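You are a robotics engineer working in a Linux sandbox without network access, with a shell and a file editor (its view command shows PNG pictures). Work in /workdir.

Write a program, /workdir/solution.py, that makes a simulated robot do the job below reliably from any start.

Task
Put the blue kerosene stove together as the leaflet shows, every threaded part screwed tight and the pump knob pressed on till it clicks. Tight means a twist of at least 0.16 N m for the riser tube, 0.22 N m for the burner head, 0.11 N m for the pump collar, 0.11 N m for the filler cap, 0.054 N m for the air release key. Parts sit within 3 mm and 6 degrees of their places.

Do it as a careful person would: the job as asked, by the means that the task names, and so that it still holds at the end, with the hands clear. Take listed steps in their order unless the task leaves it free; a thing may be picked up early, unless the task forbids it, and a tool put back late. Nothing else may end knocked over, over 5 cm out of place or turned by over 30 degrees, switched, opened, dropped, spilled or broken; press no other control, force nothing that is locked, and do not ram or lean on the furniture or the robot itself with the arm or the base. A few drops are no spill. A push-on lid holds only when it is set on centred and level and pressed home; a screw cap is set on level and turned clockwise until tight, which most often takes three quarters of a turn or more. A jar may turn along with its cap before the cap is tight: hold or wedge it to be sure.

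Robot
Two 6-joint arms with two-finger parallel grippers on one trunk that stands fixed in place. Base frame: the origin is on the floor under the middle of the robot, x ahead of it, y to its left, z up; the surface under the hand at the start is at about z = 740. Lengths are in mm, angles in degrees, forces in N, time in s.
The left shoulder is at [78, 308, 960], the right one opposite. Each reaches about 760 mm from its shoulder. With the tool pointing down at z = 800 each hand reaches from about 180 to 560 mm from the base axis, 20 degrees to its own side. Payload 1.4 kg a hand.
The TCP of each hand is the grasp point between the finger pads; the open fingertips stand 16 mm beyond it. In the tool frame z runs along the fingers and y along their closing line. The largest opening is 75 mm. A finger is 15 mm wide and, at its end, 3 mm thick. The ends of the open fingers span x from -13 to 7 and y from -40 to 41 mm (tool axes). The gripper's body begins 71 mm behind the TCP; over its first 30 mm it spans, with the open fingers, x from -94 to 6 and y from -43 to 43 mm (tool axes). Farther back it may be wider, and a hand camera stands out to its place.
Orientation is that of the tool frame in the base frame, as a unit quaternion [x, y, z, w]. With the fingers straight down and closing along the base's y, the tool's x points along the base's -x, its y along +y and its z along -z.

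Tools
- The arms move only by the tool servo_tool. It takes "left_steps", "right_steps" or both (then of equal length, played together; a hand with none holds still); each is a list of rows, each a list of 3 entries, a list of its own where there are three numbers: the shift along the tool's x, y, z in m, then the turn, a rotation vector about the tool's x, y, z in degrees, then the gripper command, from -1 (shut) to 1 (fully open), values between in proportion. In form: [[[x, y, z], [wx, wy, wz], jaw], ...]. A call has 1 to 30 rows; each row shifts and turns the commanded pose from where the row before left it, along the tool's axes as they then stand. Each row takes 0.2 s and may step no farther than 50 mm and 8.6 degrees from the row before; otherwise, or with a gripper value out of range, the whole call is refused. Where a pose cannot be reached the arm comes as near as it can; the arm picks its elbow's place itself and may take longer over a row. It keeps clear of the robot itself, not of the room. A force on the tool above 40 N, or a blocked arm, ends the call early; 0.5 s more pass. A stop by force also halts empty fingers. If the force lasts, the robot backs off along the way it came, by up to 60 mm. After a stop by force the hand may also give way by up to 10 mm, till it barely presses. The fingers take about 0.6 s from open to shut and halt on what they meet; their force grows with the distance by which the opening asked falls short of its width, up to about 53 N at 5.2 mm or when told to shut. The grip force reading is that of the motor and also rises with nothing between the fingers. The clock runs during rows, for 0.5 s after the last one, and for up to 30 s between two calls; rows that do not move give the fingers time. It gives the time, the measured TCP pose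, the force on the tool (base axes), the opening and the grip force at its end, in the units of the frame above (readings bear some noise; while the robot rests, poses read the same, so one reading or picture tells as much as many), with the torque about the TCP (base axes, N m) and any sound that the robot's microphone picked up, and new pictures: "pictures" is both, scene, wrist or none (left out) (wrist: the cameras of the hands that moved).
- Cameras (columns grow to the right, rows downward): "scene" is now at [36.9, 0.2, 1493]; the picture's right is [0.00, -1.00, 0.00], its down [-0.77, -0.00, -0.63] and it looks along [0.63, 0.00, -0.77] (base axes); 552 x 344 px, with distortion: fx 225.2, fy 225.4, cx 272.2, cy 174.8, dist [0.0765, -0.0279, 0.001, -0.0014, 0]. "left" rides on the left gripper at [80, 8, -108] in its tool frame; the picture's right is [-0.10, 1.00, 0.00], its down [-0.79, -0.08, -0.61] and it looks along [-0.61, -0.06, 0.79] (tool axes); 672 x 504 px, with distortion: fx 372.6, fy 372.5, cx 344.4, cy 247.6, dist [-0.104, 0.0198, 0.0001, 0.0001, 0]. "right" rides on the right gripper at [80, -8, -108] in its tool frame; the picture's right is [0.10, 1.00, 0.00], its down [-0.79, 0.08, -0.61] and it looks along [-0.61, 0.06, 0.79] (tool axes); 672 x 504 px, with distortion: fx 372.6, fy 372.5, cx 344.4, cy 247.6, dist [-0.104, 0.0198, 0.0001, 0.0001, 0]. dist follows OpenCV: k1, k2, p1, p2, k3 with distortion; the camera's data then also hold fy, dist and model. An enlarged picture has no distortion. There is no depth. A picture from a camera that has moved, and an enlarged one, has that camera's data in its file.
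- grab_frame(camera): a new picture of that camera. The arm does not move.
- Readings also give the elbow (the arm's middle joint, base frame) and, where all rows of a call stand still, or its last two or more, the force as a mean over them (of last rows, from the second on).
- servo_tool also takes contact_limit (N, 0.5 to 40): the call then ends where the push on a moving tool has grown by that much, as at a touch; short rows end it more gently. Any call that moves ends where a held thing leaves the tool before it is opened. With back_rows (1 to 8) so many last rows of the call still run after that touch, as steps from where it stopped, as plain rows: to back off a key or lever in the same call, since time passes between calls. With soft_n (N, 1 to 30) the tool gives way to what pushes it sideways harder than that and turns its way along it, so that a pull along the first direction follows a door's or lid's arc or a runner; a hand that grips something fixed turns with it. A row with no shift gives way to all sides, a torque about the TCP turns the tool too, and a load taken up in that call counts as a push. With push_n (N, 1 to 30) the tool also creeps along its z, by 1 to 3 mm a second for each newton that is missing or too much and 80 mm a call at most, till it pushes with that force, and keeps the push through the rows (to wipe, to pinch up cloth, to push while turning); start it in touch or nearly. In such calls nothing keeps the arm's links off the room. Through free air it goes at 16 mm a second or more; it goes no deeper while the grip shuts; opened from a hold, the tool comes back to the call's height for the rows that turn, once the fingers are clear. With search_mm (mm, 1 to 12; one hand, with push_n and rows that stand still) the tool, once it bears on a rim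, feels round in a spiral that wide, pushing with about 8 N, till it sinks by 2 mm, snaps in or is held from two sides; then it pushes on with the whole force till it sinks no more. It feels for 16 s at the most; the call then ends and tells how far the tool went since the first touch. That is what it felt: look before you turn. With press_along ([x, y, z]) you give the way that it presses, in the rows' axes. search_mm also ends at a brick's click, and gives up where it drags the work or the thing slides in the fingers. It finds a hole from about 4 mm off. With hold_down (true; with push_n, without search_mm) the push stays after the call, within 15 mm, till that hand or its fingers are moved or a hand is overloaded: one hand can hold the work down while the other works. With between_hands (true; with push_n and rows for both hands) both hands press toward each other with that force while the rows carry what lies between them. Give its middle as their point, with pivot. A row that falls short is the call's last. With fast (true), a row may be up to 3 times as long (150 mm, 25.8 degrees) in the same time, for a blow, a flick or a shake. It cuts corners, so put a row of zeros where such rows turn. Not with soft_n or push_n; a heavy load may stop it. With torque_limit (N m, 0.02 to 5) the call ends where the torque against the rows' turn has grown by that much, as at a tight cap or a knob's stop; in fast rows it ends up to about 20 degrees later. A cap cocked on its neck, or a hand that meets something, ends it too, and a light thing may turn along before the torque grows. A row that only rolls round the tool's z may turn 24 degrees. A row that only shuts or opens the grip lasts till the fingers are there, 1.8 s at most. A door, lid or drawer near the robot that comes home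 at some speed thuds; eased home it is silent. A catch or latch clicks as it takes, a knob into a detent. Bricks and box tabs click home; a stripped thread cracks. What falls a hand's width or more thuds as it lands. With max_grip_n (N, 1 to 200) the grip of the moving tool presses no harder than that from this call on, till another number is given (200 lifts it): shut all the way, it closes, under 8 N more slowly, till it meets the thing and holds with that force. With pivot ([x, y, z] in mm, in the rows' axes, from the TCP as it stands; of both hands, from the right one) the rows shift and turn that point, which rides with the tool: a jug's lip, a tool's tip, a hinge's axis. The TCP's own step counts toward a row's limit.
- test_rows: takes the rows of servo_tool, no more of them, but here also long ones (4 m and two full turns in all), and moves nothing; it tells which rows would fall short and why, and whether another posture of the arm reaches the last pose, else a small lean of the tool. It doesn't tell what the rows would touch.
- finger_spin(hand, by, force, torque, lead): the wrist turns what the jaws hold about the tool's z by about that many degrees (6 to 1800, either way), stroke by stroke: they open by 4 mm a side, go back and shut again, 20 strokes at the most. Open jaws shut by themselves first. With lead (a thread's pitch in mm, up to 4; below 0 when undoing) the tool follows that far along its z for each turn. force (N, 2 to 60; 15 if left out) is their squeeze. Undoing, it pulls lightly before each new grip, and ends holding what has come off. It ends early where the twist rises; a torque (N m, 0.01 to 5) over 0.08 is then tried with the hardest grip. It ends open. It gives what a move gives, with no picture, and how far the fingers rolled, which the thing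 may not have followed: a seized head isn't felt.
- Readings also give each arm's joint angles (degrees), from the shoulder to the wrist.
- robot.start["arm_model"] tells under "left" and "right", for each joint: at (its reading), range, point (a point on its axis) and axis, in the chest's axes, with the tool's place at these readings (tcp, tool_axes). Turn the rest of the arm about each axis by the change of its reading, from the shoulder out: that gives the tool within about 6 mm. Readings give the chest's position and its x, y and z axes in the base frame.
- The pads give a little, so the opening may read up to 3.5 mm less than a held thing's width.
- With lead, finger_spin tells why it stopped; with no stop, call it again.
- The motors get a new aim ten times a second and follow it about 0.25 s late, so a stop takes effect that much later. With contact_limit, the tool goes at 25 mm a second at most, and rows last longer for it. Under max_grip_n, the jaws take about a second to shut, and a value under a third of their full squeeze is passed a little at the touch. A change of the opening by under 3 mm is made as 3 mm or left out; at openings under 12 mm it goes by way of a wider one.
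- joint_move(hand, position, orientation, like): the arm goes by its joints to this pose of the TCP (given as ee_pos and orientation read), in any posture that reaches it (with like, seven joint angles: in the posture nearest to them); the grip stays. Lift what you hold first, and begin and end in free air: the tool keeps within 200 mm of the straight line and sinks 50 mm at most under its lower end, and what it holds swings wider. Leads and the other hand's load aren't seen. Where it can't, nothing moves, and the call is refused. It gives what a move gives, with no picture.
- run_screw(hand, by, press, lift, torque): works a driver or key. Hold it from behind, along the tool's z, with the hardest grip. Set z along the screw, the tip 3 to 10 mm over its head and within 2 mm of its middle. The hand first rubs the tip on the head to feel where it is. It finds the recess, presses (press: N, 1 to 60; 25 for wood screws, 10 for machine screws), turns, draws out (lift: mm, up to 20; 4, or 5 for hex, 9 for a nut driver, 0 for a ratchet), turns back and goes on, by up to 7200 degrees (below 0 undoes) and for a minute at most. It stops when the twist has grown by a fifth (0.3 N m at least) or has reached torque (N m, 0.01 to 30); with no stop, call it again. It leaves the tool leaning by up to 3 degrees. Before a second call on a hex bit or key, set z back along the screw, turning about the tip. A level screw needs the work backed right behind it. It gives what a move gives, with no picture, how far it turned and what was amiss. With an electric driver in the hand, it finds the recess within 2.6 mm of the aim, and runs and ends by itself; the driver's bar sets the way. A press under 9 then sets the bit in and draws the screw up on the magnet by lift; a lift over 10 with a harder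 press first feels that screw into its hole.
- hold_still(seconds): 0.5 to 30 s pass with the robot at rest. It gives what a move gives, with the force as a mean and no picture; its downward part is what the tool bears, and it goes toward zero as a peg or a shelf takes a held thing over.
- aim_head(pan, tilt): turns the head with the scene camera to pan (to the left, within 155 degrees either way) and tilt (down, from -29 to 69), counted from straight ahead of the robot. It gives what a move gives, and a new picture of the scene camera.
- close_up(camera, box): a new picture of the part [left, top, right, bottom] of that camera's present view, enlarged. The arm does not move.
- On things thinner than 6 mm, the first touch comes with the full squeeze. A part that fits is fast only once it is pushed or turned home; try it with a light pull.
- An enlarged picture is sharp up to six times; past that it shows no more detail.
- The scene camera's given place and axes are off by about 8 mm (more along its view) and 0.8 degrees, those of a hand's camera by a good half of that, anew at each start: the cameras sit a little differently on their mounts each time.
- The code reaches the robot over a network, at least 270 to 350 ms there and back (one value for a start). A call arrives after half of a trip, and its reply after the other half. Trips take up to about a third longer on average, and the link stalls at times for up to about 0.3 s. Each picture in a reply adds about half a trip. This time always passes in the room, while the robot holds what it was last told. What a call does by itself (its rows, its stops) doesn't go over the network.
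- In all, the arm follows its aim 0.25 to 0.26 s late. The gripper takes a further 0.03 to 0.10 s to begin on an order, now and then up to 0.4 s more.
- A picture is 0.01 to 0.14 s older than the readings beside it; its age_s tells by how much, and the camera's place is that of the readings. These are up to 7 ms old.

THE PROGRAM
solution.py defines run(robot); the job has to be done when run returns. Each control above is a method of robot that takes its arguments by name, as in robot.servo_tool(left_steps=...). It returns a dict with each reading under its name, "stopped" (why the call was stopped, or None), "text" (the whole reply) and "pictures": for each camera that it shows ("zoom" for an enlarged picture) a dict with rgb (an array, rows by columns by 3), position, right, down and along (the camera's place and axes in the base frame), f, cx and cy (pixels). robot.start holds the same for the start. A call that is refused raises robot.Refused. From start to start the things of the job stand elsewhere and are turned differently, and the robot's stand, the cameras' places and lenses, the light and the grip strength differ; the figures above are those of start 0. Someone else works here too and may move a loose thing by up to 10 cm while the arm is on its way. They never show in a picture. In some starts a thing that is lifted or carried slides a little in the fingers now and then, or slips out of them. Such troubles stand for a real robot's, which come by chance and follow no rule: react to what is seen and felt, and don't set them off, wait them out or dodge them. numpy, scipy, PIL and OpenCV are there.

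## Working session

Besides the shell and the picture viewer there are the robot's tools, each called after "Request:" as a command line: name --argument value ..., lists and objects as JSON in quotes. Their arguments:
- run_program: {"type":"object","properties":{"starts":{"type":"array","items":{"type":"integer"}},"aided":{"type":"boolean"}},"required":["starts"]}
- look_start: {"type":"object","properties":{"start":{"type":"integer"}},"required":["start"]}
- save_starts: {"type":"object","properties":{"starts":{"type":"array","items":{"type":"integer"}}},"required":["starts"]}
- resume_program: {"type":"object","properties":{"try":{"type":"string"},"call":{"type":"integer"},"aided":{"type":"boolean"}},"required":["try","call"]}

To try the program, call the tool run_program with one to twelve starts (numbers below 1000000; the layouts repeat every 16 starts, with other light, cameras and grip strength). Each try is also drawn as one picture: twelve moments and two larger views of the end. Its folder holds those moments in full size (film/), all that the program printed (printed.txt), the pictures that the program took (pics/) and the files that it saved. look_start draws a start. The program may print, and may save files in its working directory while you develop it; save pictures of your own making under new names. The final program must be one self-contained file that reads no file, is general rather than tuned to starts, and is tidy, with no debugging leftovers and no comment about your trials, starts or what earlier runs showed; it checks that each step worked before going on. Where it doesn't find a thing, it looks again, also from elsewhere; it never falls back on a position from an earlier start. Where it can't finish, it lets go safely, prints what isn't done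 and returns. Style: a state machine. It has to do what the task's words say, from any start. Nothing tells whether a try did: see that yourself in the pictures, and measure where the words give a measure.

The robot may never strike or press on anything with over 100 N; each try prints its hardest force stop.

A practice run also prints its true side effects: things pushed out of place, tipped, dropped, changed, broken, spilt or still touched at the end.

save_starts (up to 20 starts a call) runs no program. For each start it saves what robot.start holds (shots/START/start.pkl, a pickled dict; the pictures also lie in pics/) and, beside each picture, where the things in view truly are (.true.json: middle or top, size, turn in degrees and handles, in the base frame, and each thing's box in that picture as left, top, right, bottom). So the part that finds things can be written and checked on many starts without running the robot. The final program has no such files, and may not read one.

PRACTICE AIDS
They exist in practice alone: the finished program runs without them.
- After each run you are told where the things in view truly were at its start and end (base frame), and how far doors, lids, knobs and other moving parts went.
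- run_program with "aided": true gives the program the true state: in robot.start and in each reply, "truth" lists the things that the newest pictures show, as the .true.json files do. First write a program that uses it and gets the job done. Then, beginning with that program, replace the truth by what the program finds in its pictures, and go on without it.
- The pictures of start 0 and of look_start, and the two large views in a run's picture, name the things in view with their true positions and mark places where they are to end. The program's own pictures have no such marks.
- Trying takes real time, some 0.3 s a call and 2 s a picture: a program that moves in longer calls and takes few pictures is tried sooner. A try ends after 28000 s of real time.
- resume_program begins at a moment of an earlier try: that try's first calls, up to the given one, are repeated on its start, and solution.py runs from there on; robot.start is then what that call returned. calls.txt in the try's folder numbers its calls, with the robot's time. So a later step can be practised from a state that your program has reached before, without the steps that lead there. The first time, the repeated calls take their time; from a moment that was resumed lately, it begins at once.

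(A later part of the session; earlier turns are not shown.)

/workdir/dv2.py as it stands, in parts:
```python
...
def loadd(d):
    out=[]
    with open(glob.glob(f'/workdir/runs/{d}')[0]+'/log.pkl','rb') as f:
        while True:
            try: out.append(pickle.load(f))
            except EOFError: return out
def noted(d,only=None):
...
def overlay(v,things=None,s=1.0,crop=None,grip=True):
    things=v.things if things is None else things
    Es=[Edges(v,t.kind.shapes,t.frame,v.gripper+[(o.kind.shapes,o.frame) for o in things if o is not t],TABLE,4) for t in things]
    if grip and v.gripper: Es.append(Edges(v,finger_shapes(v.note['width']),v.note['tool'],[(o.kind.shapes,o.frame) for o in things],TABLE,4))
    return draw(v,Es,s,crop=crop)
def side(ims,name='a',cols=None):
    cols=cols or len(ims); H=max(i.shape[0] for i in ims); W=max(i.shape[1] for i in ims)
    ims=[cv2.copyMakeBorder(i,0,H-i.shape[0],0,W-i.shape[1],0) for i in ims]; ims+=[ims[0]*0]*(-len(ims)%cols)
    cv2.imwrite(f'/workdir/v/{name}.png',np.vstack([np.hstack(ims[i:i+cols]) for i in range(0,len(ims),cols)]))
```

```bash
cd /workdir; cat src/c_models.py
```

```text
from b_vision import *


# ---------------------------------------------------------------------------
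# Models of the gripper, the stove and its parts
# ---------------------------------------------------------------------------

TABLE = 740.0


def finger_shapes(width):
    shapes = []
    for side in (1, -1):
        rings = [rectangle(x, sorted(side * (width / 2 + y) for y in across), z)
                 for z, x, across in ((15.5, (-7, 5.6), (0, 2.8)), (-2.7, (-21.6, 3.4), (0.1, 6.6)),
                                      (-45, (-58.8, 6.2), (2.5, 20.3)))]
        shapes += [Loft(rings[1], rings[0], GREY), Loft(rings[2], rings[1], GREY)]
    return shapes


def gripper_shapes(width):
    bases = [Loft(rectangle((-94, 7), sorted((side * (width / 2 + 2), side * (width / 2 + 28))), -62),
                  rectangle((-59, 7), sorted((side * (width / 2 + 2), side * (width / 2 + 21))), -45), GREY)
             for side in (1, -1)]
    return finger_shapes(width) + bases + [block((-94, 8), (-width / 2 - 30, width / 2 + 30), (-110, -58), GREY)]


def hole(radius, at):
    return Lathe([(radius, 0), (radius, 0.02), (0, 0.02)], HOLE, at, rims=[1])


DRUM = vec(164.3, 0, 0)
NECK = vec(164.3, -30.2, 118.0)
BARREL = vec(164.3, 30.2, 122.0)
SOCKETS = [flat_pose(77.6 * toward(angle) + UP * 43.2, angle) for angle in (60, 180, 300)]


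def tank_shapes():
    corner = math.degrees(math.acos((94 - 66.3) / DRUM[0]))
    outline = [94 * toward(a) for a in np.linspace(corner, 360 - corner, 50)]
    outline += [DRUM + 66.3 * toward(a) for a in np.linspace(-corner, corner, 34)]
    pipe = [3.95 * toward(a) for a in np.arange(22.5, 360, 45)]
    shapes = [prism(outline, 7, 9.4, BLUE, uprights=False),
              Lathe([(59.8, 9.4), (59.8, 103.4), (61.7, 103.4), (61.7, 104), (0, 104)], BLUE, DRUM, rims=[3]),
              Lathe([(13.6, 9.4), (13.6, 30.7), (2.8, 30.7), (2.8, 39), (0, 39)], BRASS, rims=[0, 1]),
              prism(pipe, 12.6, 105, BRASS, pose((0, 0, 20.6), turn([0, 90, 0]))),
              Lathe([(10.25, -14), (10.25, 0), (0, 0)], BRASS, NECK),
              hole(7.5, NECK),
              Lathe([(11.05, -18), (11.05, 0), (0, 0)], BRASS, BARREL),
              hole(7.6, BARREL)]
    for socket in SOCKETS:
        shapes += [block((-8.37, 8.37), (-7.39, 7.39), (-33.8, 0), BLUE, socket),
                   block((-4.84, 4.84), (-3.84, 3.84), (0, 0.02), HOLE, socket)]
    return shapes


def hexagon(across, z):
    return [across / math.sqrt(3) * toward(angle) + UP * z for angle in range(30, 390, 60)]


def holds(point, width, yaws=range(0, 360, 15)):
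    return [(flat_pose(point, yaw), width) for yaw in yaws]


class Kind:
    """A sort of part; period is the turn after which it looks the same, falls are the angles at which it can lie.

    Its holds (frame, width) are places where the fingers can close on it, along the frame's y.
    Its posts (x, y, z, radius) are upright cylinders that stand for it in checks of clearance.
    """

    def __init__(self, name, shapes, radius, height, holds=(), period=0, posts=None, middle=None, falls=()):
        self.name, self.shapes, self.radius, self.height = name, shapes, radius, height
        self.holds, self.period = holds, period
        self.posts = np.array([(0, 0, 0, radius), (0, 0, height, radius)] if posts is None else posts, float)
        self.material = shapes[0].material
        self.middle = UP * height / 2 if middle is None else vec(*middle)
        self.reach = max(norm(shape.middle - self.middle) + shape.reach for shape in shapes)
        self.corners = np.vstack([shape.corners for shape in shapes])
        self.upright, self.rest, self.angle = self, np.eye(4), 0
        self.ways = [self] + [Toppled(self, angle) for angle in falls]

    def grounded(self, rotation):
        """The pose in which the part, turned so, touches the ground, with its middle over the origin."""
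        frame = pose(rotation=rotation) @ pose(-self.middle)
        return shifted(frame, -apply(frame, self.corners)[:, 2].min() * UP)


class Toppled(Kind):
    """A sort of part as it lies when it has fallen over toward x; rest is the upright sort's pose in it."""

    def __init__(self, upright, angle):
        hold, width = upright.holds[-1]
        rest = upright.grounded(turn([0, angle, 0]) @ hold[:3, :3].T)
        waist = apply(rest, hold[:3, 3])
        waist[2] = max(waist[2], 8.5) if waist[2] > 5 or angle == 180 else 6
        ways = holds(waist, width) if angle == 180 else holds(waist, width, (0, 180))
        super().__init__(upright.name, [Moved(shape, rest) for shape in upright.shapes], upright.radius,
                         apply(rest, upright.corners)[:, 2].max(), ways, 360 * (angle != 180), posts_at(upright, rest))
        self.upright, self.rest, self.angle = upright, rest, abs(angle)


def posts_at(kind, frame):
    posts = np.c_[apply(frame, kind.posts[:, :3]), kind.posts[:, 3]]
    posts[:, 2] += posts[:, 3] * math.sin(math.radians(lean_of(frame)))
    return posts


def bored(radius, depth):
    """The start of a profile with a bore from below."""
    return [(0, depth), (radius, depth), (radius, 0)]


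RISER = Kind('riser tube', [
    Lathe(bored(3, 9) + [(13.15, 0), (13.15, 5.8), (9, 10), (9, 18.8)], BRASS, rims=[2, 3, 4]),
    Loft(hexagon(25.4, 18.8), hexagon(25.4, 37), BRASS), Loft(hexagon(25.4, 37), hexagon(20.8, 39.1), BRASS, False),
    Lathe([(10, 39.1), (10, 45), (3.85, 45), (3.85, 56.2), (3, 57), (0, 57)], BRASS, rims=[1, 2, 4])],
    14.7, 57, holds(26 * UP, 25.4, range(30, 390, 60)), 60,
    [(0, 0, 0, 14), (0, 0, 22, 14), (0, 0, 45, 14), (0, 0, 57, 4)], falls=[90])
CUP = Kind('priming cup', [
    Lathe([(4.4, 0), (20, 0), (25, 7.3), (25, 12.8), (23, 12.8), (20.7, 2.6), (4.4, 2.6), (4.4, 0)], BRASS,
          rims=range(7))], 25, 13, holds(10.5 * UP, 50), falls=[180])
HEAD = Kind('burner head', [
    Lathe(bored(4, 9) + [(12, 0), (12, 20), (24.1, 24.6), (25.1, 33.6), (25.1, 40.4), (21.4, 40.4), (21.4, 33.8),
                         (6, 33.8), (6, 44.9), (4.5, 45.9), (0, 45.9)], BRASS, rims=[2, 3, 5, 6, 7, 8, 10, 12])],
    25.1, 46, holds(35 * UP, 50.2), posts=[(0, 0, 0, 25), (0, 0, 40.3, 25), (0, 0, 46, 6)], falls=[64, 165])
INNER_CAP = Kind('inner burner cap', [
    Lathe([(10.8, 15.6), (9.3, 18), (0, 18)], STEEL, rims=[0]), Lathe([(10.8, 0), (10.8, 15.6)], MIRROR, rims=[0]),
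    Lathe(bored(8, 15) + [(10.8, 0)], STEEL, rims=[2])], 10.7, 18, holds(15 * UP, 21.4), falls=[90, 180])
OUTER_CAP = Kind('outer burner cap', [
    Lathe([(0, 24), (18.5, 24), (18.5, 1.3), (20.5, 1.3), (20.7, 25.4), (20.1, 26.8), (0, 26.8)], BLACK, rims=[1, 2, 3, 5])],
    20.7, 28, holds(19 * UP, 41.4), falls=[90, 180])
LEG = Kind('leg', [
    block((-4.9, 4.9), (-3.8, 3.8), (0, 154.5), BLACK), block((-31.6, -4.9), (-3.8, 3.8), (135, 144), BLACK)],
    6, 154.5, holds(135 * UP, 7.6, (0, 180)) + holds((-13.35, 0, 139.5), 36.5, (90, 270)), 360,
    [(0, 0, z, 6) for z in range(0, 150, 14)] + [(0, 0, 154.5, 6)] + [(x, 0, 144, 5.5) for x in (-10, -19, -28)],
    falls=[90, -90])
RING = Kind('pot ring', [Lathe([(42.5, 0), (70, 0), (70, 4), (42.5, 4), (42.5, 0)], BLACK)]
            + [block((44, 68), (-3.5, 3.5), (4, 20), BLACK, flat_pose((0, 0, 0), angle)) for angle in range(0, 360, 90)],
            70, 20, [hold for a in range(0, 360, 90) for hold in holds(56 * toward(a) + 14 * UP, 24, (a - 90, a + 90))],
            90, [(*56 * toward(a)[:2], 4 if a % 90 else 20, 14) for a in range(0, 360, 10)])
FILLER_CAP = Kind('filler cap', [
    Lathe(bored(10.5, 12) + [(16.5, 0), (16.5, 16.8), (3, 16.8), (3, 23.3), (2, 24), (0, 24)], BRASS, rims=[1, 2, 3, 4, 7])],
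    16.5, 24, holds(11.5 * UP, 33), posts=[(0, 0, 0, 16.5), (0, 0, 17, 16.5), (0, 0, 24, 3)], falls=[90, 154])
KEY = Kind('air release key', [
    Lathe(bored(3.2, 7) + [(7.4, 0), (7.4, 9.5), (0, 9.5)], BRASS, rims=[2, 3, 4]),
    block((-11.6, 11.6), (-2.1, 2.1), (10.3, 22), BRASS)],
    12, 22, holds(23.8 * UP, 4.2, (0, 180)) + holds(16 * UP, 23.2, (90, 270)), 180, falls=[90, 113])
PLUNGER = Kind('pump plunger', [
    Lathe([(0, 0.5), (7.65, 0.5), (7.65, 14.7), (0, 14.7)], DARK_WOOD),
    Lathe([(2.5, 14.7), (2.5, 100), (0, 100)], MIRROR, rims=[1])], 7.65, 100, holds(86 * UP, 5.4),
    posts=[(0, 0, 0, 7.65), (0, 0, 14.7, 7.65)] + [(0, 0, z, 3) for z in range(20, 101, 10)], falls=[93])
COLLAR = Kind('pump collar', [
    Lathe(bored(11.3, 11) + [(16, 0), (16, 14.5), (15.6, 15), (0, 15)], BRASS, rims=[1, 2, 3, 4]),
    hole(3.65, (0, 0, 15)), hole(3.65, (0, 0, 10.9))], 16, 15, holds(11.5 * UP, 32), falls=[90, 180])
KNOB = Kind('pump knob', [
    Lathe([(0, 0), (5.1, 0), (12.9, 7.7), (12.9, 20), (11.3, 22), (0, 22)], RED, rims=[1, 2, 3, 4]),
    hole(2.8, (0, 0, -0.1))], 12.9, 22, holds(14 * UP, 25.8), falls=[45, 90, 180])
RACK = Kind('rack', [
    block((-100, 100), (-29.7, 54.5), (0, 8.1), DARK_WOOD), block((-100, 100), (-15.8, 16), (8.1, 37.3), DARK_WOOD),
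    hole(7.75, (75, 0, 37.3))], 110, 37.3, period=360,
    posts=[(x, 0, 37.3, 20) for x in range(-88, 89, 22)] + [(x, y, 8.1, 26) for x in range(-80, 81, 32) for y in (-8, 33)])
RACK_LEGS = [flat_pose((x, 0, 9), -90) for x in (25, -25, -75)]
RACK_PLUNGER = pose((75, 0, 10))
TANK = Kind('tank', tank_shapes(), 165, 122, period=360, middle=(70, 0, 40), posts=[
    (0, 0, 9.4, 94), (82, 0, 9.4, 80), (*DRUM[:2], 9.4, 66.3), (*DRUM[:2], 104, 61.7), (*NECK, 10.3), (*BARREL, 11),
    (0, 0, 30.7, 13.6), (0, 0, 39, 4)] + [(*socket[:3, 3], 10) for socket in SOCKETS]
    + [(x, 0, 24.6, 6) for x in range(20, 105, 10)])
LOOSE_KINDS = (HEAD, CUP, RISER, FILLER_CAP, COLLAR, KEY, INNER_CAP, OUTER_CAP, KNOB, RING)
LONG_KINDS = (LEG, PLUNGER)


def loaded_rack(legs):
    shapes = RACK.shapes + [Moved(shape, frame) for frame in legs for shape in LEG.shapes]
    return Kind('rack', shapes, 110, 100 if legs else 37, period=360)


class Thing:
    """A part and where it is thought to be: on its own, or at local in what carries it.

    While it counts as fallen, the way in which it rests is in doubt.
    """

    def __init__(self, kind, local, carrier=None, known=True):
        self.kind, self.local, self.carrier = kind, local, carrier
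        self.known, self.fallen = known, False

    @property
    def frame(self):
        return self.local if self.carrier is None else self.carrier.frame @ self.local

    @property
    def place(self):
        return self.frame[:3, 3]

    @property
    def middle(self):
        return apply(self.frame, self.kind.middle)

    @property
    def posts(self):
        return posts_at(self.kind, self.frame)

    @property
    def ways(self):
        return self.kind.upright.ways if self.fallen else [self.kind]

    def set(self, frame, kind=None):
        self.kind, self.local, self.carrier, self.known = kind or self.kind, frame, None, True

    def lay(self, frame):
        """It is let go in this pose on the table, and falls into the nearest way of resting."""
        kind = min(self.kind.ways, key=lambda way: (abs(way.angle - lean_of(frame) + 2), -way.rest[2, :3] @ frame[2, :3]))
        axis = 2 if kind.angle else 0
        self.set(standing([*apply(frame, self.kind.middle)[:2], heading(frame[:3, axis]) - heading(kind.rest[:3, axis])]), kind)
        self.fallen = lean_of(frame) > 5

    def doubt(self):
        """It was not found by touch: a loose part is to be looked at again, one already in doubt to be searched for."""
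        if self.fallen:
            self.lose()
        self.fallen = self.carrier is None

    def lose(self):
        self.local, self.kind, self.carrier = standing([*self.middle[:2], 0]), self.kind.upright, None
        self.known, self.fallen = False, True


def standing(place, floor=TABLE):
    return flat_pose((place[0], place[1], floor), place[2])


@lru_cache(maxsize=None)
def hull_points(width):
    """Points on the outside of the gripper and its camera, about 10 mm apart where they may come near things."""
    points = []
    for z in np.r_[15.5, 8, np.arange(-2.7, -57, -9)]:
        back = np.interp(-z, [-15.5, 2.7, 45, 57], [-7, -21.6, -58.8, -75])
        outer = np.interp(-z, [-15.5, 2.7, 45, 57], [2.8, 6.6, 20.3, 26])
        for x in np.linspace(back, 5.6, int((5.6 - back) / 10) + 2):
            points += [(x, side * (width / 2 + y), z) for side in (1, -1) for y in (0, outer)]
    across = max(width / 2 + 29, 46)
    points += [(x, y, -60) for x in np.linspace(-94, 7, 8) for y in np.linspace(-across, across, 9)]
    points += [(x, y, z) for x in (-94, -44, 7) for y in (-44, 0, 44) for z in (-85, -110, -140, -175)]
    camera = ((40, -90), (40, -125), (66, -95), (91, -97), (108, -120), (84, -138))
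    points += [(x, y, z) for x, z in camera for y in (-24, 0, 24)]
    return np.array(points)


def gap_between(points, posts):
    """The least distance from points (x, y, z, radius) to posts; below zero where they overlap."""
    if not len(posts):
        return 1e3
    side = np.hypot(points[:, None, 0] - posts[:, 0], points[:, None, 1] - posts[:, 1]) - posts[:, 3] - points[:, 3:]
    over = points[:, None, 2] - posts[:, 2]
    return float((np.hypot(np.maximum(side, 0), np.maximum(over, 0)) + np.minimum(np.maximum(side, over), 0)).min())
```

```bash
cd /workdir; ls runs/023_start412/p | head -40; cat dv2.py | head -80; cat devtap.py | head -120
```

```text
001_s.png
002_r.png
003_l.png
004_s.png
005_sz.png
006_sz.png
007_sz.png
008_sz.png
009_sz.png
010_l.png
011_l.png
012_l.png
013_r.png
014_r.png
015_r.png
016_l.png
017_l.png
018_r.png
019_r.png
020_r.png
021_r.png
022_l.png
023_l.png
024_l.png
025_l.png
026_l.png
027_l.png
028_lz.png
029_l.png
030_r.png
031_r.png
032_r.png
033_rz.png
034_r.png
035_rz.png
036_r.png
037_rz.png
038_r.png
039_rz.png
040_r.png
from dv import *
from k_fitting import *
import pickle,glob
KINDS={k.name:k for k in list(globals().values()) if isinstance(k,Kind) and not k.angle}
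def loadd(d):
    out=[]
    with open(glob.glob(f'/workdir/runs/{d}')[0]+'/log.pkl','rb') as f:
        while True:
            try: out.append(pickle.load(f))
            except EOFError: return out
def noted(d,only=None):
    "views with the notes that follow them, by picture number"
    out={}; last=None; state=None
    for n,k,r in loadd(d):
        if 'truth' in r: state=r
        for c,p in r.get('pictures',{}).items(): last=p
        if n=='note:view' and (only is None or last['n'] in only):
            v=View(rgb(last)); v.frame=k['frame']; v.note=k; v.state=state; v.n=last['n']
            v.gripper=[(gripper_shapes(k['width']),k['tool'])] if k.get('tool') is not None else []
            v.things=[Thing(KINDS[a],b) for a,b in k['things']]; out[last['n']]=v
    return out
def overlay(v,things=None,s=1.0,crop=None,grip=True):
    things=v.things if things is None else things
    Es=[Edges(v,t.kind.shapes,t.frame,v.gripper+[(o.kind.shapes,o.frame) for o in things if o is not t],TABLE,4) for t in things]
    if grip and v.gripper: Es.append(Edges(v,finger_shapes(v.note['width']),v.note['tool'],[(o.kind.shapes,o.frame) for o in things],TABLE,4))
    return draw(v,Es,s,crop=crop)
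def side(ims,name='a',cols=None):
    cols=cols or len(ims); H=max(i.shape[0] for i in ims); W=max(i.shape[1] for i in ims)
    ims=[cv2.copyMakeBorder(i,0,H-i.shape[0],0,W-i.shape[1],0) for i in ims]; ims+=[ims[0]*0]*(-len(ims)%cols)
    cv2.imwrite(f'/workdir/v/{name}.png',np.vstack([np.hstack(ims[i:i+cols]) for i in range(0,len(ims),cols)]))
"development taps; every use in src ends with '# dev'"
import os, numpy as np
np.set_printoptions(precision=1,suppress=True,linewidth=200)
def fmt(a):
    if isinstance(a,np.ndarray): return '['+' '.join(fmt(x) for x in a)+']'
    if isinstance(a,(float,np.floating)): return (f'{a:.2f}' if abs(a)<1 else f'{a:.1f}').replace('0.','.',1 if abs(a)<1 else 0)
    if isinstance(a,(list,tuple)): return '('+' '.join(fmt(x) for x in a)+')'
    return str(a)
class Dev:
    robot=None; f=None; start=0
    def begin(s,robot):
        from devlog import Log
        s.robot=Log(robot); s.robot.say=s.say; s.f=open('dev.txt','w'); s.start=int(os.getcwd().split('start')[-1].split('_')[0]); return s.robot
    def say(s,*a):
        if s.f: s.f.write(f"{s.robot.last.get('time_s',0):.0f}s c{s.robot.calls} p{s.robot._n} "+' '.join(fmt(x) for x in a)+'\n'); s.f.flush()
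        else: print(*(fmt(x) for x in a))
    hooks={}
    def hook(s,name,*a):
        if name in s.hooks: s.hooks[name](*a)
    def option(s,name,f,v): return s.hooks[name](f,v) if name in s.hooks else v
    def view(s,v,bench,hand=None):
        if s.robot: s.robot.note('view',frame=v.frame,tool=hand and v.tool,width=hand and hand.width,side=hand and hand.side,things=[(t.kind.name,t.frame) for t in bench.things])
    def truth(s,name,near=None):
        "true (x, y, foot z, top z, yaw, tilt) in the true tank's frame"
        T={}
        for t in s.robot.last.get('truth',()): T.setdefault(t['name'],[]).append(t)
        s.tank=T.get('stove tank',[getattr(s,'tank',None)])[0]
        L=T.get({'leg':'stove leg','tank':'stove tank'}.get(name,name))
        if not L or not s.tank: return '-'
        a=np.radians(s.tank['yaw']); R=np.array([[np.cos(a),np.sin(a)],[-np.sin(a),np.cos(a)]])
        if name=='tank': return 'T',np.array(s.tank['centre'][:2])-68.3*R[0],s.tank['yaw'],s.tank['tilt']
        L=[('T',R@(np.array(t['centre'][:2])-s.tank['centre'][:2])+[68.3,0],t['foot_top_z'][0]-740,t['foot_top_z'][1]-740,(t['yaw']-s.tank['yaw']+180)%360-180,t['tilt']) for t in L]
        return L if near is None else min(L,key=lambda t:np.linalg.norm(t[1]-near))
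DEV=Dev()
```

```bash
cd /workdir; cat > /tmp/a.py <<'EOF'
import sys; sys.path[:0]=['/workdir','/workdir/src']
from dv2 import *
V=noted('023_start412',[8,9,25,28,29,31])
ims=[overlay(V[n]) for n in (8,9,25,28,31)]
side(ims,cols=3)
for n,k,r in loadd('023_start412'):
    if 'truth' in r:
        for t in r['truth']: print(t['name'],t['centre'])
        break
EOF
python3 /tmp/a.py
```

```text
stove tank [609.0, 54.0, 801.0]
priming cup [447.0, -178.0, 746.0]
inner burner cap [534.0, -149.0, 749.0]
outer burner cap [563.0, -246.0, 754.0]
stove leg [400.0, 423.0, 827.0]
stove leg [417.0, 376.0, 827.0]
stove leg [435.0, 329.0, 827.0]
pot ring [650.0, 347.0, 750.0]
pump plunger [438.0, 277.0, 800.0]
riser tube [604.0, -174.0, 769.0]
burner head [368.0, -241.0, 763.0]
pump collar [478.0, -298.0, 747.0]
pump knob [661.0, -190.0, 751.0]
filler cap [495.0, 520.0, 752.0]
air release key [571.0, -325.0, 751.0]
stove leg rack [424.0, 351.0, 759.0]
```

View /workdir/v/a.png

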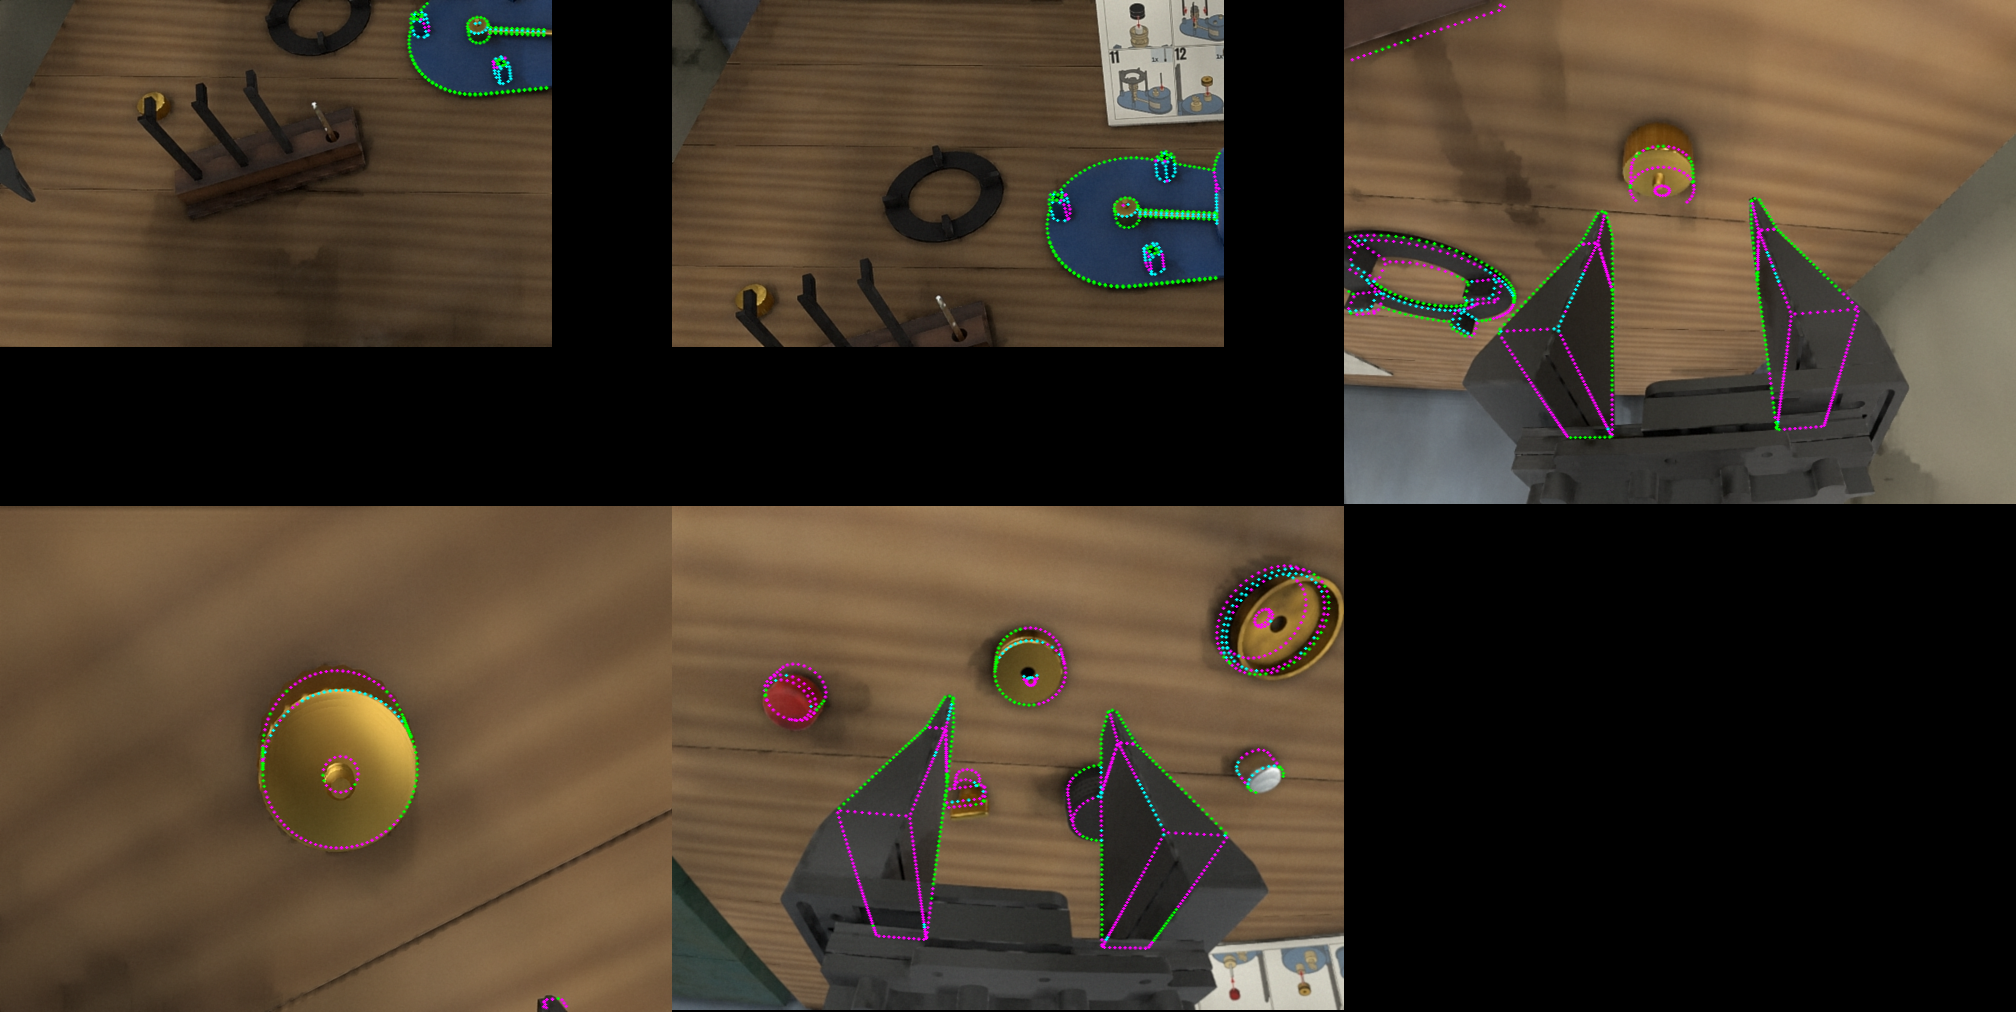

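```bash
cd /workdir; for s in $(ls -d runs/022_* runs/021_*); do awk '/===== air release key/{f=1} /===== pump plunger/{f=0} f' $s/dev.txt | grep -E "landed|lower|stirred|measured|stroke" | head -7 | sed "s|^|$(basename $s) |" | cut -c1-150; done | head -70
```

```text
021_start321 441s c174 p38 measured [-4.4 -1.5 26.2] 8.2 4.1 (T [168.0 -37.0] 149.0 174.0 -60.0 8)
021_start321 452s c179 p38  landed [-3.8 -1.5 4.7] 6.6 4.1 (T [167.1 -35.0] 129.0 153.0 -60.0 6)
021_start321 461s c184 p38  lower 1 2.5 [-.75 -.04 2.1] .25 4.1 (T [165.5 -29.8] 127.0 149.0 -60.0 0)
021_start321 463s c185 p38  stroke 62 h 2.1 tw 0.30 free 1 lag [0. 0. 0.] [.70 -1.1 3.2] .60 4.6 (T [165.5 -29.8] 127.0 149.0 -121.0 0)
021_start321 470s c186 p38  stroke 124 h 1.9 tw 0.30 free 1 lag [ 1.2  0.  -0.3] [-1.6 -1.8 2.5] .47 4.3 (T [165.5 -29.8] 127.0 149.0 165.0 0)
021_start321 472s c187 p38  stroke 186 h 1.7 tw 0.29 free 1 lag [ 1.2  0.  -0.3] [-.58 -.29 3.8] .33 4.3 (T [165.5 -29.8] 127.0 149.0 103.0 0)
021_start321 474s c188 p38  stroke 245 h 1.6 tw 0.31 free 1 lag [ 1.2  0.  -0.3] [-.63 .21 2.9] .57 4.6 (T [165.5 -29.8] 127.0 149.0 46.0 0)
021_start327 444s c181 p37 measured [-2.8 -.76 21.0] 7.3 3.9 (T [168.3 -33.2] 143.0 168.0 135.0 6)
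021_start327 453s c185 p37  landed [-3.5 -1.5 6.1] 6.9 3.9 (T [167.3 -33.5] 129.0 153.0 135.0 6)
021_start327 463s c190 p37  lower 1 2.5 [-1.6 -.28 3.1] .25 4.3 (T [165.3 -29.9] 127.0 149.0 135.0 0)
021_start327 465s c191 p37  stroke 62 h 3.1 tw 0.38 free 1 lag [0. 0. 0.] [.56 -1.1 4.5] .55 4.3 (T [165.3 -29.9] 127.0 149.0 75.0 0)
021_start327 472s c192 p37  stroke 124 h 2.9 tw 0.34 free 1 lag [ 1.   0.  -0.1] [-.73 -1.5 3.1] .32 4.3 (T [165.3 -29.9] 127.0 149.0 .00 0)
021_start327 474s c193 p37  stroke 186 h 2.7 tw 0.37 free 1 lag [ 1.   0.  -0.1] [1.0 -.92 4.1] .55 4.3 (T [165.3 -29.9] 127.0 149.0 -61.0 0)
021_start327 476s c194 p37  stroke 245 h 2.6 tw 0.36 free 1 lag [ 1.   0.  -0.1] [.44 -1.4 4.2] .84 4.3 (T [165.3 -29.9] 127.0 149.0 -118.0 0)
022_start400 1136s c414 p76 measured [.67 2.0 28.7] 8.0 4.0 (T [163.9 -32.3] 152.0 178.0 -59.0 7)
022_start400 1157s c419 p76  landed [-3.0 -.62 4.7] 5.4 4.0 (T [166.9 -36.3] 129.0 153.0 -61.0 5)
022_start400 1198s c424 p76  lower 1 2.5 [1.3 .62 2.1] .46 4.0 (T [163.9 -31.3] 127.0 149.0 -60.0 0)
022_start400 1200s c425 p76  stroke 62 h 2.1 tw 0.20 lag [0. 0. 0.] [.24 -2.0 1.8] .90 4.6 (T [163.9 -31.3] 127.0 149.0 -122.0 0)
022_start400 1206s c426 p76  stroke 75 h 2.0 tw 0.21 lag [0. 0. 0.] [.29 -2.0 4.1] .81 4.6 (T [163.9 -31.3] 127.0 149.0 -135.0 0)
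022_start400 1214s c427 p76  stroke 137 h 1.9 tw 0.18 lag [-0.7  0.  -1.3] [-1.2 .33 2.9] .71 4.3 (T [163.9 -31.3] 127.0 149.0 163.0 0)
022_start400 1216s c428 p76  stroke 199 h 1.8 tw 0.21 lag [-0.9  0.  -1.9] [.50 -1.1 2.6] .80 4.3 (T [163.9 -31.3] 127.0 149.0 101.0 0)
022_start403 639s c231 p51 measured [-.15 .59 25.1] 8.4 4.0 (T [165.7 -33.1] 148.0 173.0 120.0 8)
022_start403 654s c236 p51  landed [-3.6 -2.4 5.3] 6.5 4.0 (T [168.6 -34.3] 129.0 154.0 120.0 6)
022_start403 666s c241 p51  lower 1 2.5 [-1.4 -.04 2.5] .24 4.0 (T [164.8 -31.1] 127.0 149.0 120.0 0)
022_start403 668s c242 p51  stroke 62 h 2.5 tw 0.16 lag [0. 0. 0.] [-.36 -.51 2.8] .45 4.3 (T [164.8 -31.1] 127.0 149.0 60.0 0)
022_start403 674s c243 p51  stroke 75 h 2.4 tw 0.18 lag [0. 0. 0.] [-2.3 .04 1.5] .23 4.3 (T [164.8 -31.1] 127.0 149.0 47.0 0)
022_start403 683s c244 p51  stroke 137 h 2.3 tw 0.19 lag [1.1 0.  0.6] [-1.1 1.8 1.7] .48 4.3 (T [164.8 -31.1] 127.0 149.0 -15.0 0)
022_start403 685s c245 p51  stroke 199 h 2.2 tw 0.22 lag [0.3 0.  0.9] [1.9 1.6 2.8] .52 4.3 (T [164.8 -31.1] 127.0 149.0 -77.0 0)
022_start404 1225s c425 p80 measured [1.8 .61 23.2] 8.0 4.0 (T [166.3 -31.0] 147.0 172.0 120.0 7)
022_start404 1237s c429 p80  landed [-3.1 -2.7 4.5] 6.0 4.0 (T [169.3 -36.0] 129.0 153.0 120.0 5)
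022_start404 1249s c435 p80  lower 1 2.5 [.16 .41 1.3] .22 4.0 (T [165.3 -31.0] 127.0 149.0 120.0 0)
022_start404 1252s c436 p80  stroke 62 h 1.3 tw 0.18 lag [0. 0. 0.] [.90 -2.0 1.8] .82 4.4 (T [165.3 -31.0] 127.0 149.0 59.0 0)
022_start404 1257s c437 p80  stroke 75 h 1.2 tw 0.18 lag [0. 0. 0.] [-2.3 .25 .21] .51 4.4 (T [165.3 -31.0] 127.0 149.0 46.0 0)
022_start404 1266s c438 p80  stroke 137 h 1.1 tw 0.22 lag [1.  0.  0.6] [-1.4 -.37 1.6] .32 4.4 (T [165.3 -31.0] 127.0 149.0 -16.0 0)
022_start404 1268s c439 p80  stroke 199 h 1.0 tw 0.18 lag [1.4 0.  0.3] [1.0 -.95 1.9] .61 4.4 (T [165.3 -31.0] 127.0 149.0 -78.0 0)
022_start407 1476s c528 p88 measured [-1.6 -1.3 22.7] 7.0 4.0 (T [166.6 -35.2] 146.0 171.0 119.0 7)
022_start407 1493s c534 p88  landed [-3.9 -2.6 5.2] 6.5 4.0 (T [167.5 -37.2] 129.0 153.0 120.0 6)
022_start407 1505s c539 p88  lower 1 2.5 [-.73 .24 2.0] .63 4.0 (T [164.8 -32.1] 127.0 149.0 120.0 0)
022_start407 1507s c540 p88  stroke 62 h 2.0 tw 0.28 lag [0. 0. 0.] [1.2 -1.4 3.2] .64 4.4 (T [164.8 -32.1] 127.0 149.0 60.0 0)
022_start407 1513s c541 p88  stroke 75 h 1.8 tw 0.26 lag [0. 0. 0.] [-.76 -.33 2.8] .34 4.6 (T [164.8 -32.1] 127.0 149.0 47.0 0)
022_start407 1521s c542 p88  stroke 137 h 1.8 tw 0.30 lag [ 0.3  0.  -0.6] [-.38 .02 .71] .20 4.4 (T [164.8 -32.1] 127.0 149.0 -15.0 0)
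022_start407 1523s c543 p88  stroke 199 h 1.6 tw 0.28 lag [0.4 0.  0. ] [2.6 -.26 1.8] .66 4.4 (T [164.8 -32.1] 127.0 149.0 -77.0 0)
022_start411 1401s c497 p84 measured [-3.8 -1.0 28.7] 8.3 4.2 (T [167.7 -36.7] 153.0 178.0 120.0 8)
022_start411 1418s c503 p84  landed [-3.6 -1.2 3.6] 6.0 4.2 (T [167.7 -35.7] 129.0 153.0 120.0 6)
022_start411 1429s c508 p84  lower 1 2.5 [.40 .03 .69] .63 4.2 (T [164.8 -30.7] 127.0 149.0 120.0 0)
022_start411 1431s c509 p84  stroke 62 h 0.7 tw 0.21 lag [0. 0. 0.] [.93 -1.8 1.0] .99 4.6 (T [164.8 -30.7] 127.0 149.0 58.0 0)
022_start411 1437s c510 p84  stroke 75 h 0.5 tw 0.13 lag [0. 0. 0.] [.18 -1.5 1.1] .94 4.6 (T [164.8 -30.7] 127.0 149.0 45.0 0)
022_start411 1445s c511 p84  stroke 137 h 0.5 tw 0.19 lag [-0.4  0.  -0.4] [-2.2 -2.3 .56] 1.0 4.6 (T [164.8 -30.7] 127.0 149.0 -17.0 0)
022_start411 1448s c512 p84  stroke 199 h 0.3 tw 0.21 lag [ 1.   0.  -0.4] [-1.8 -1.4 1.0] .93 4.6 (T [164.8 -30.7] 127.0 149.0 -79.0 0)
```

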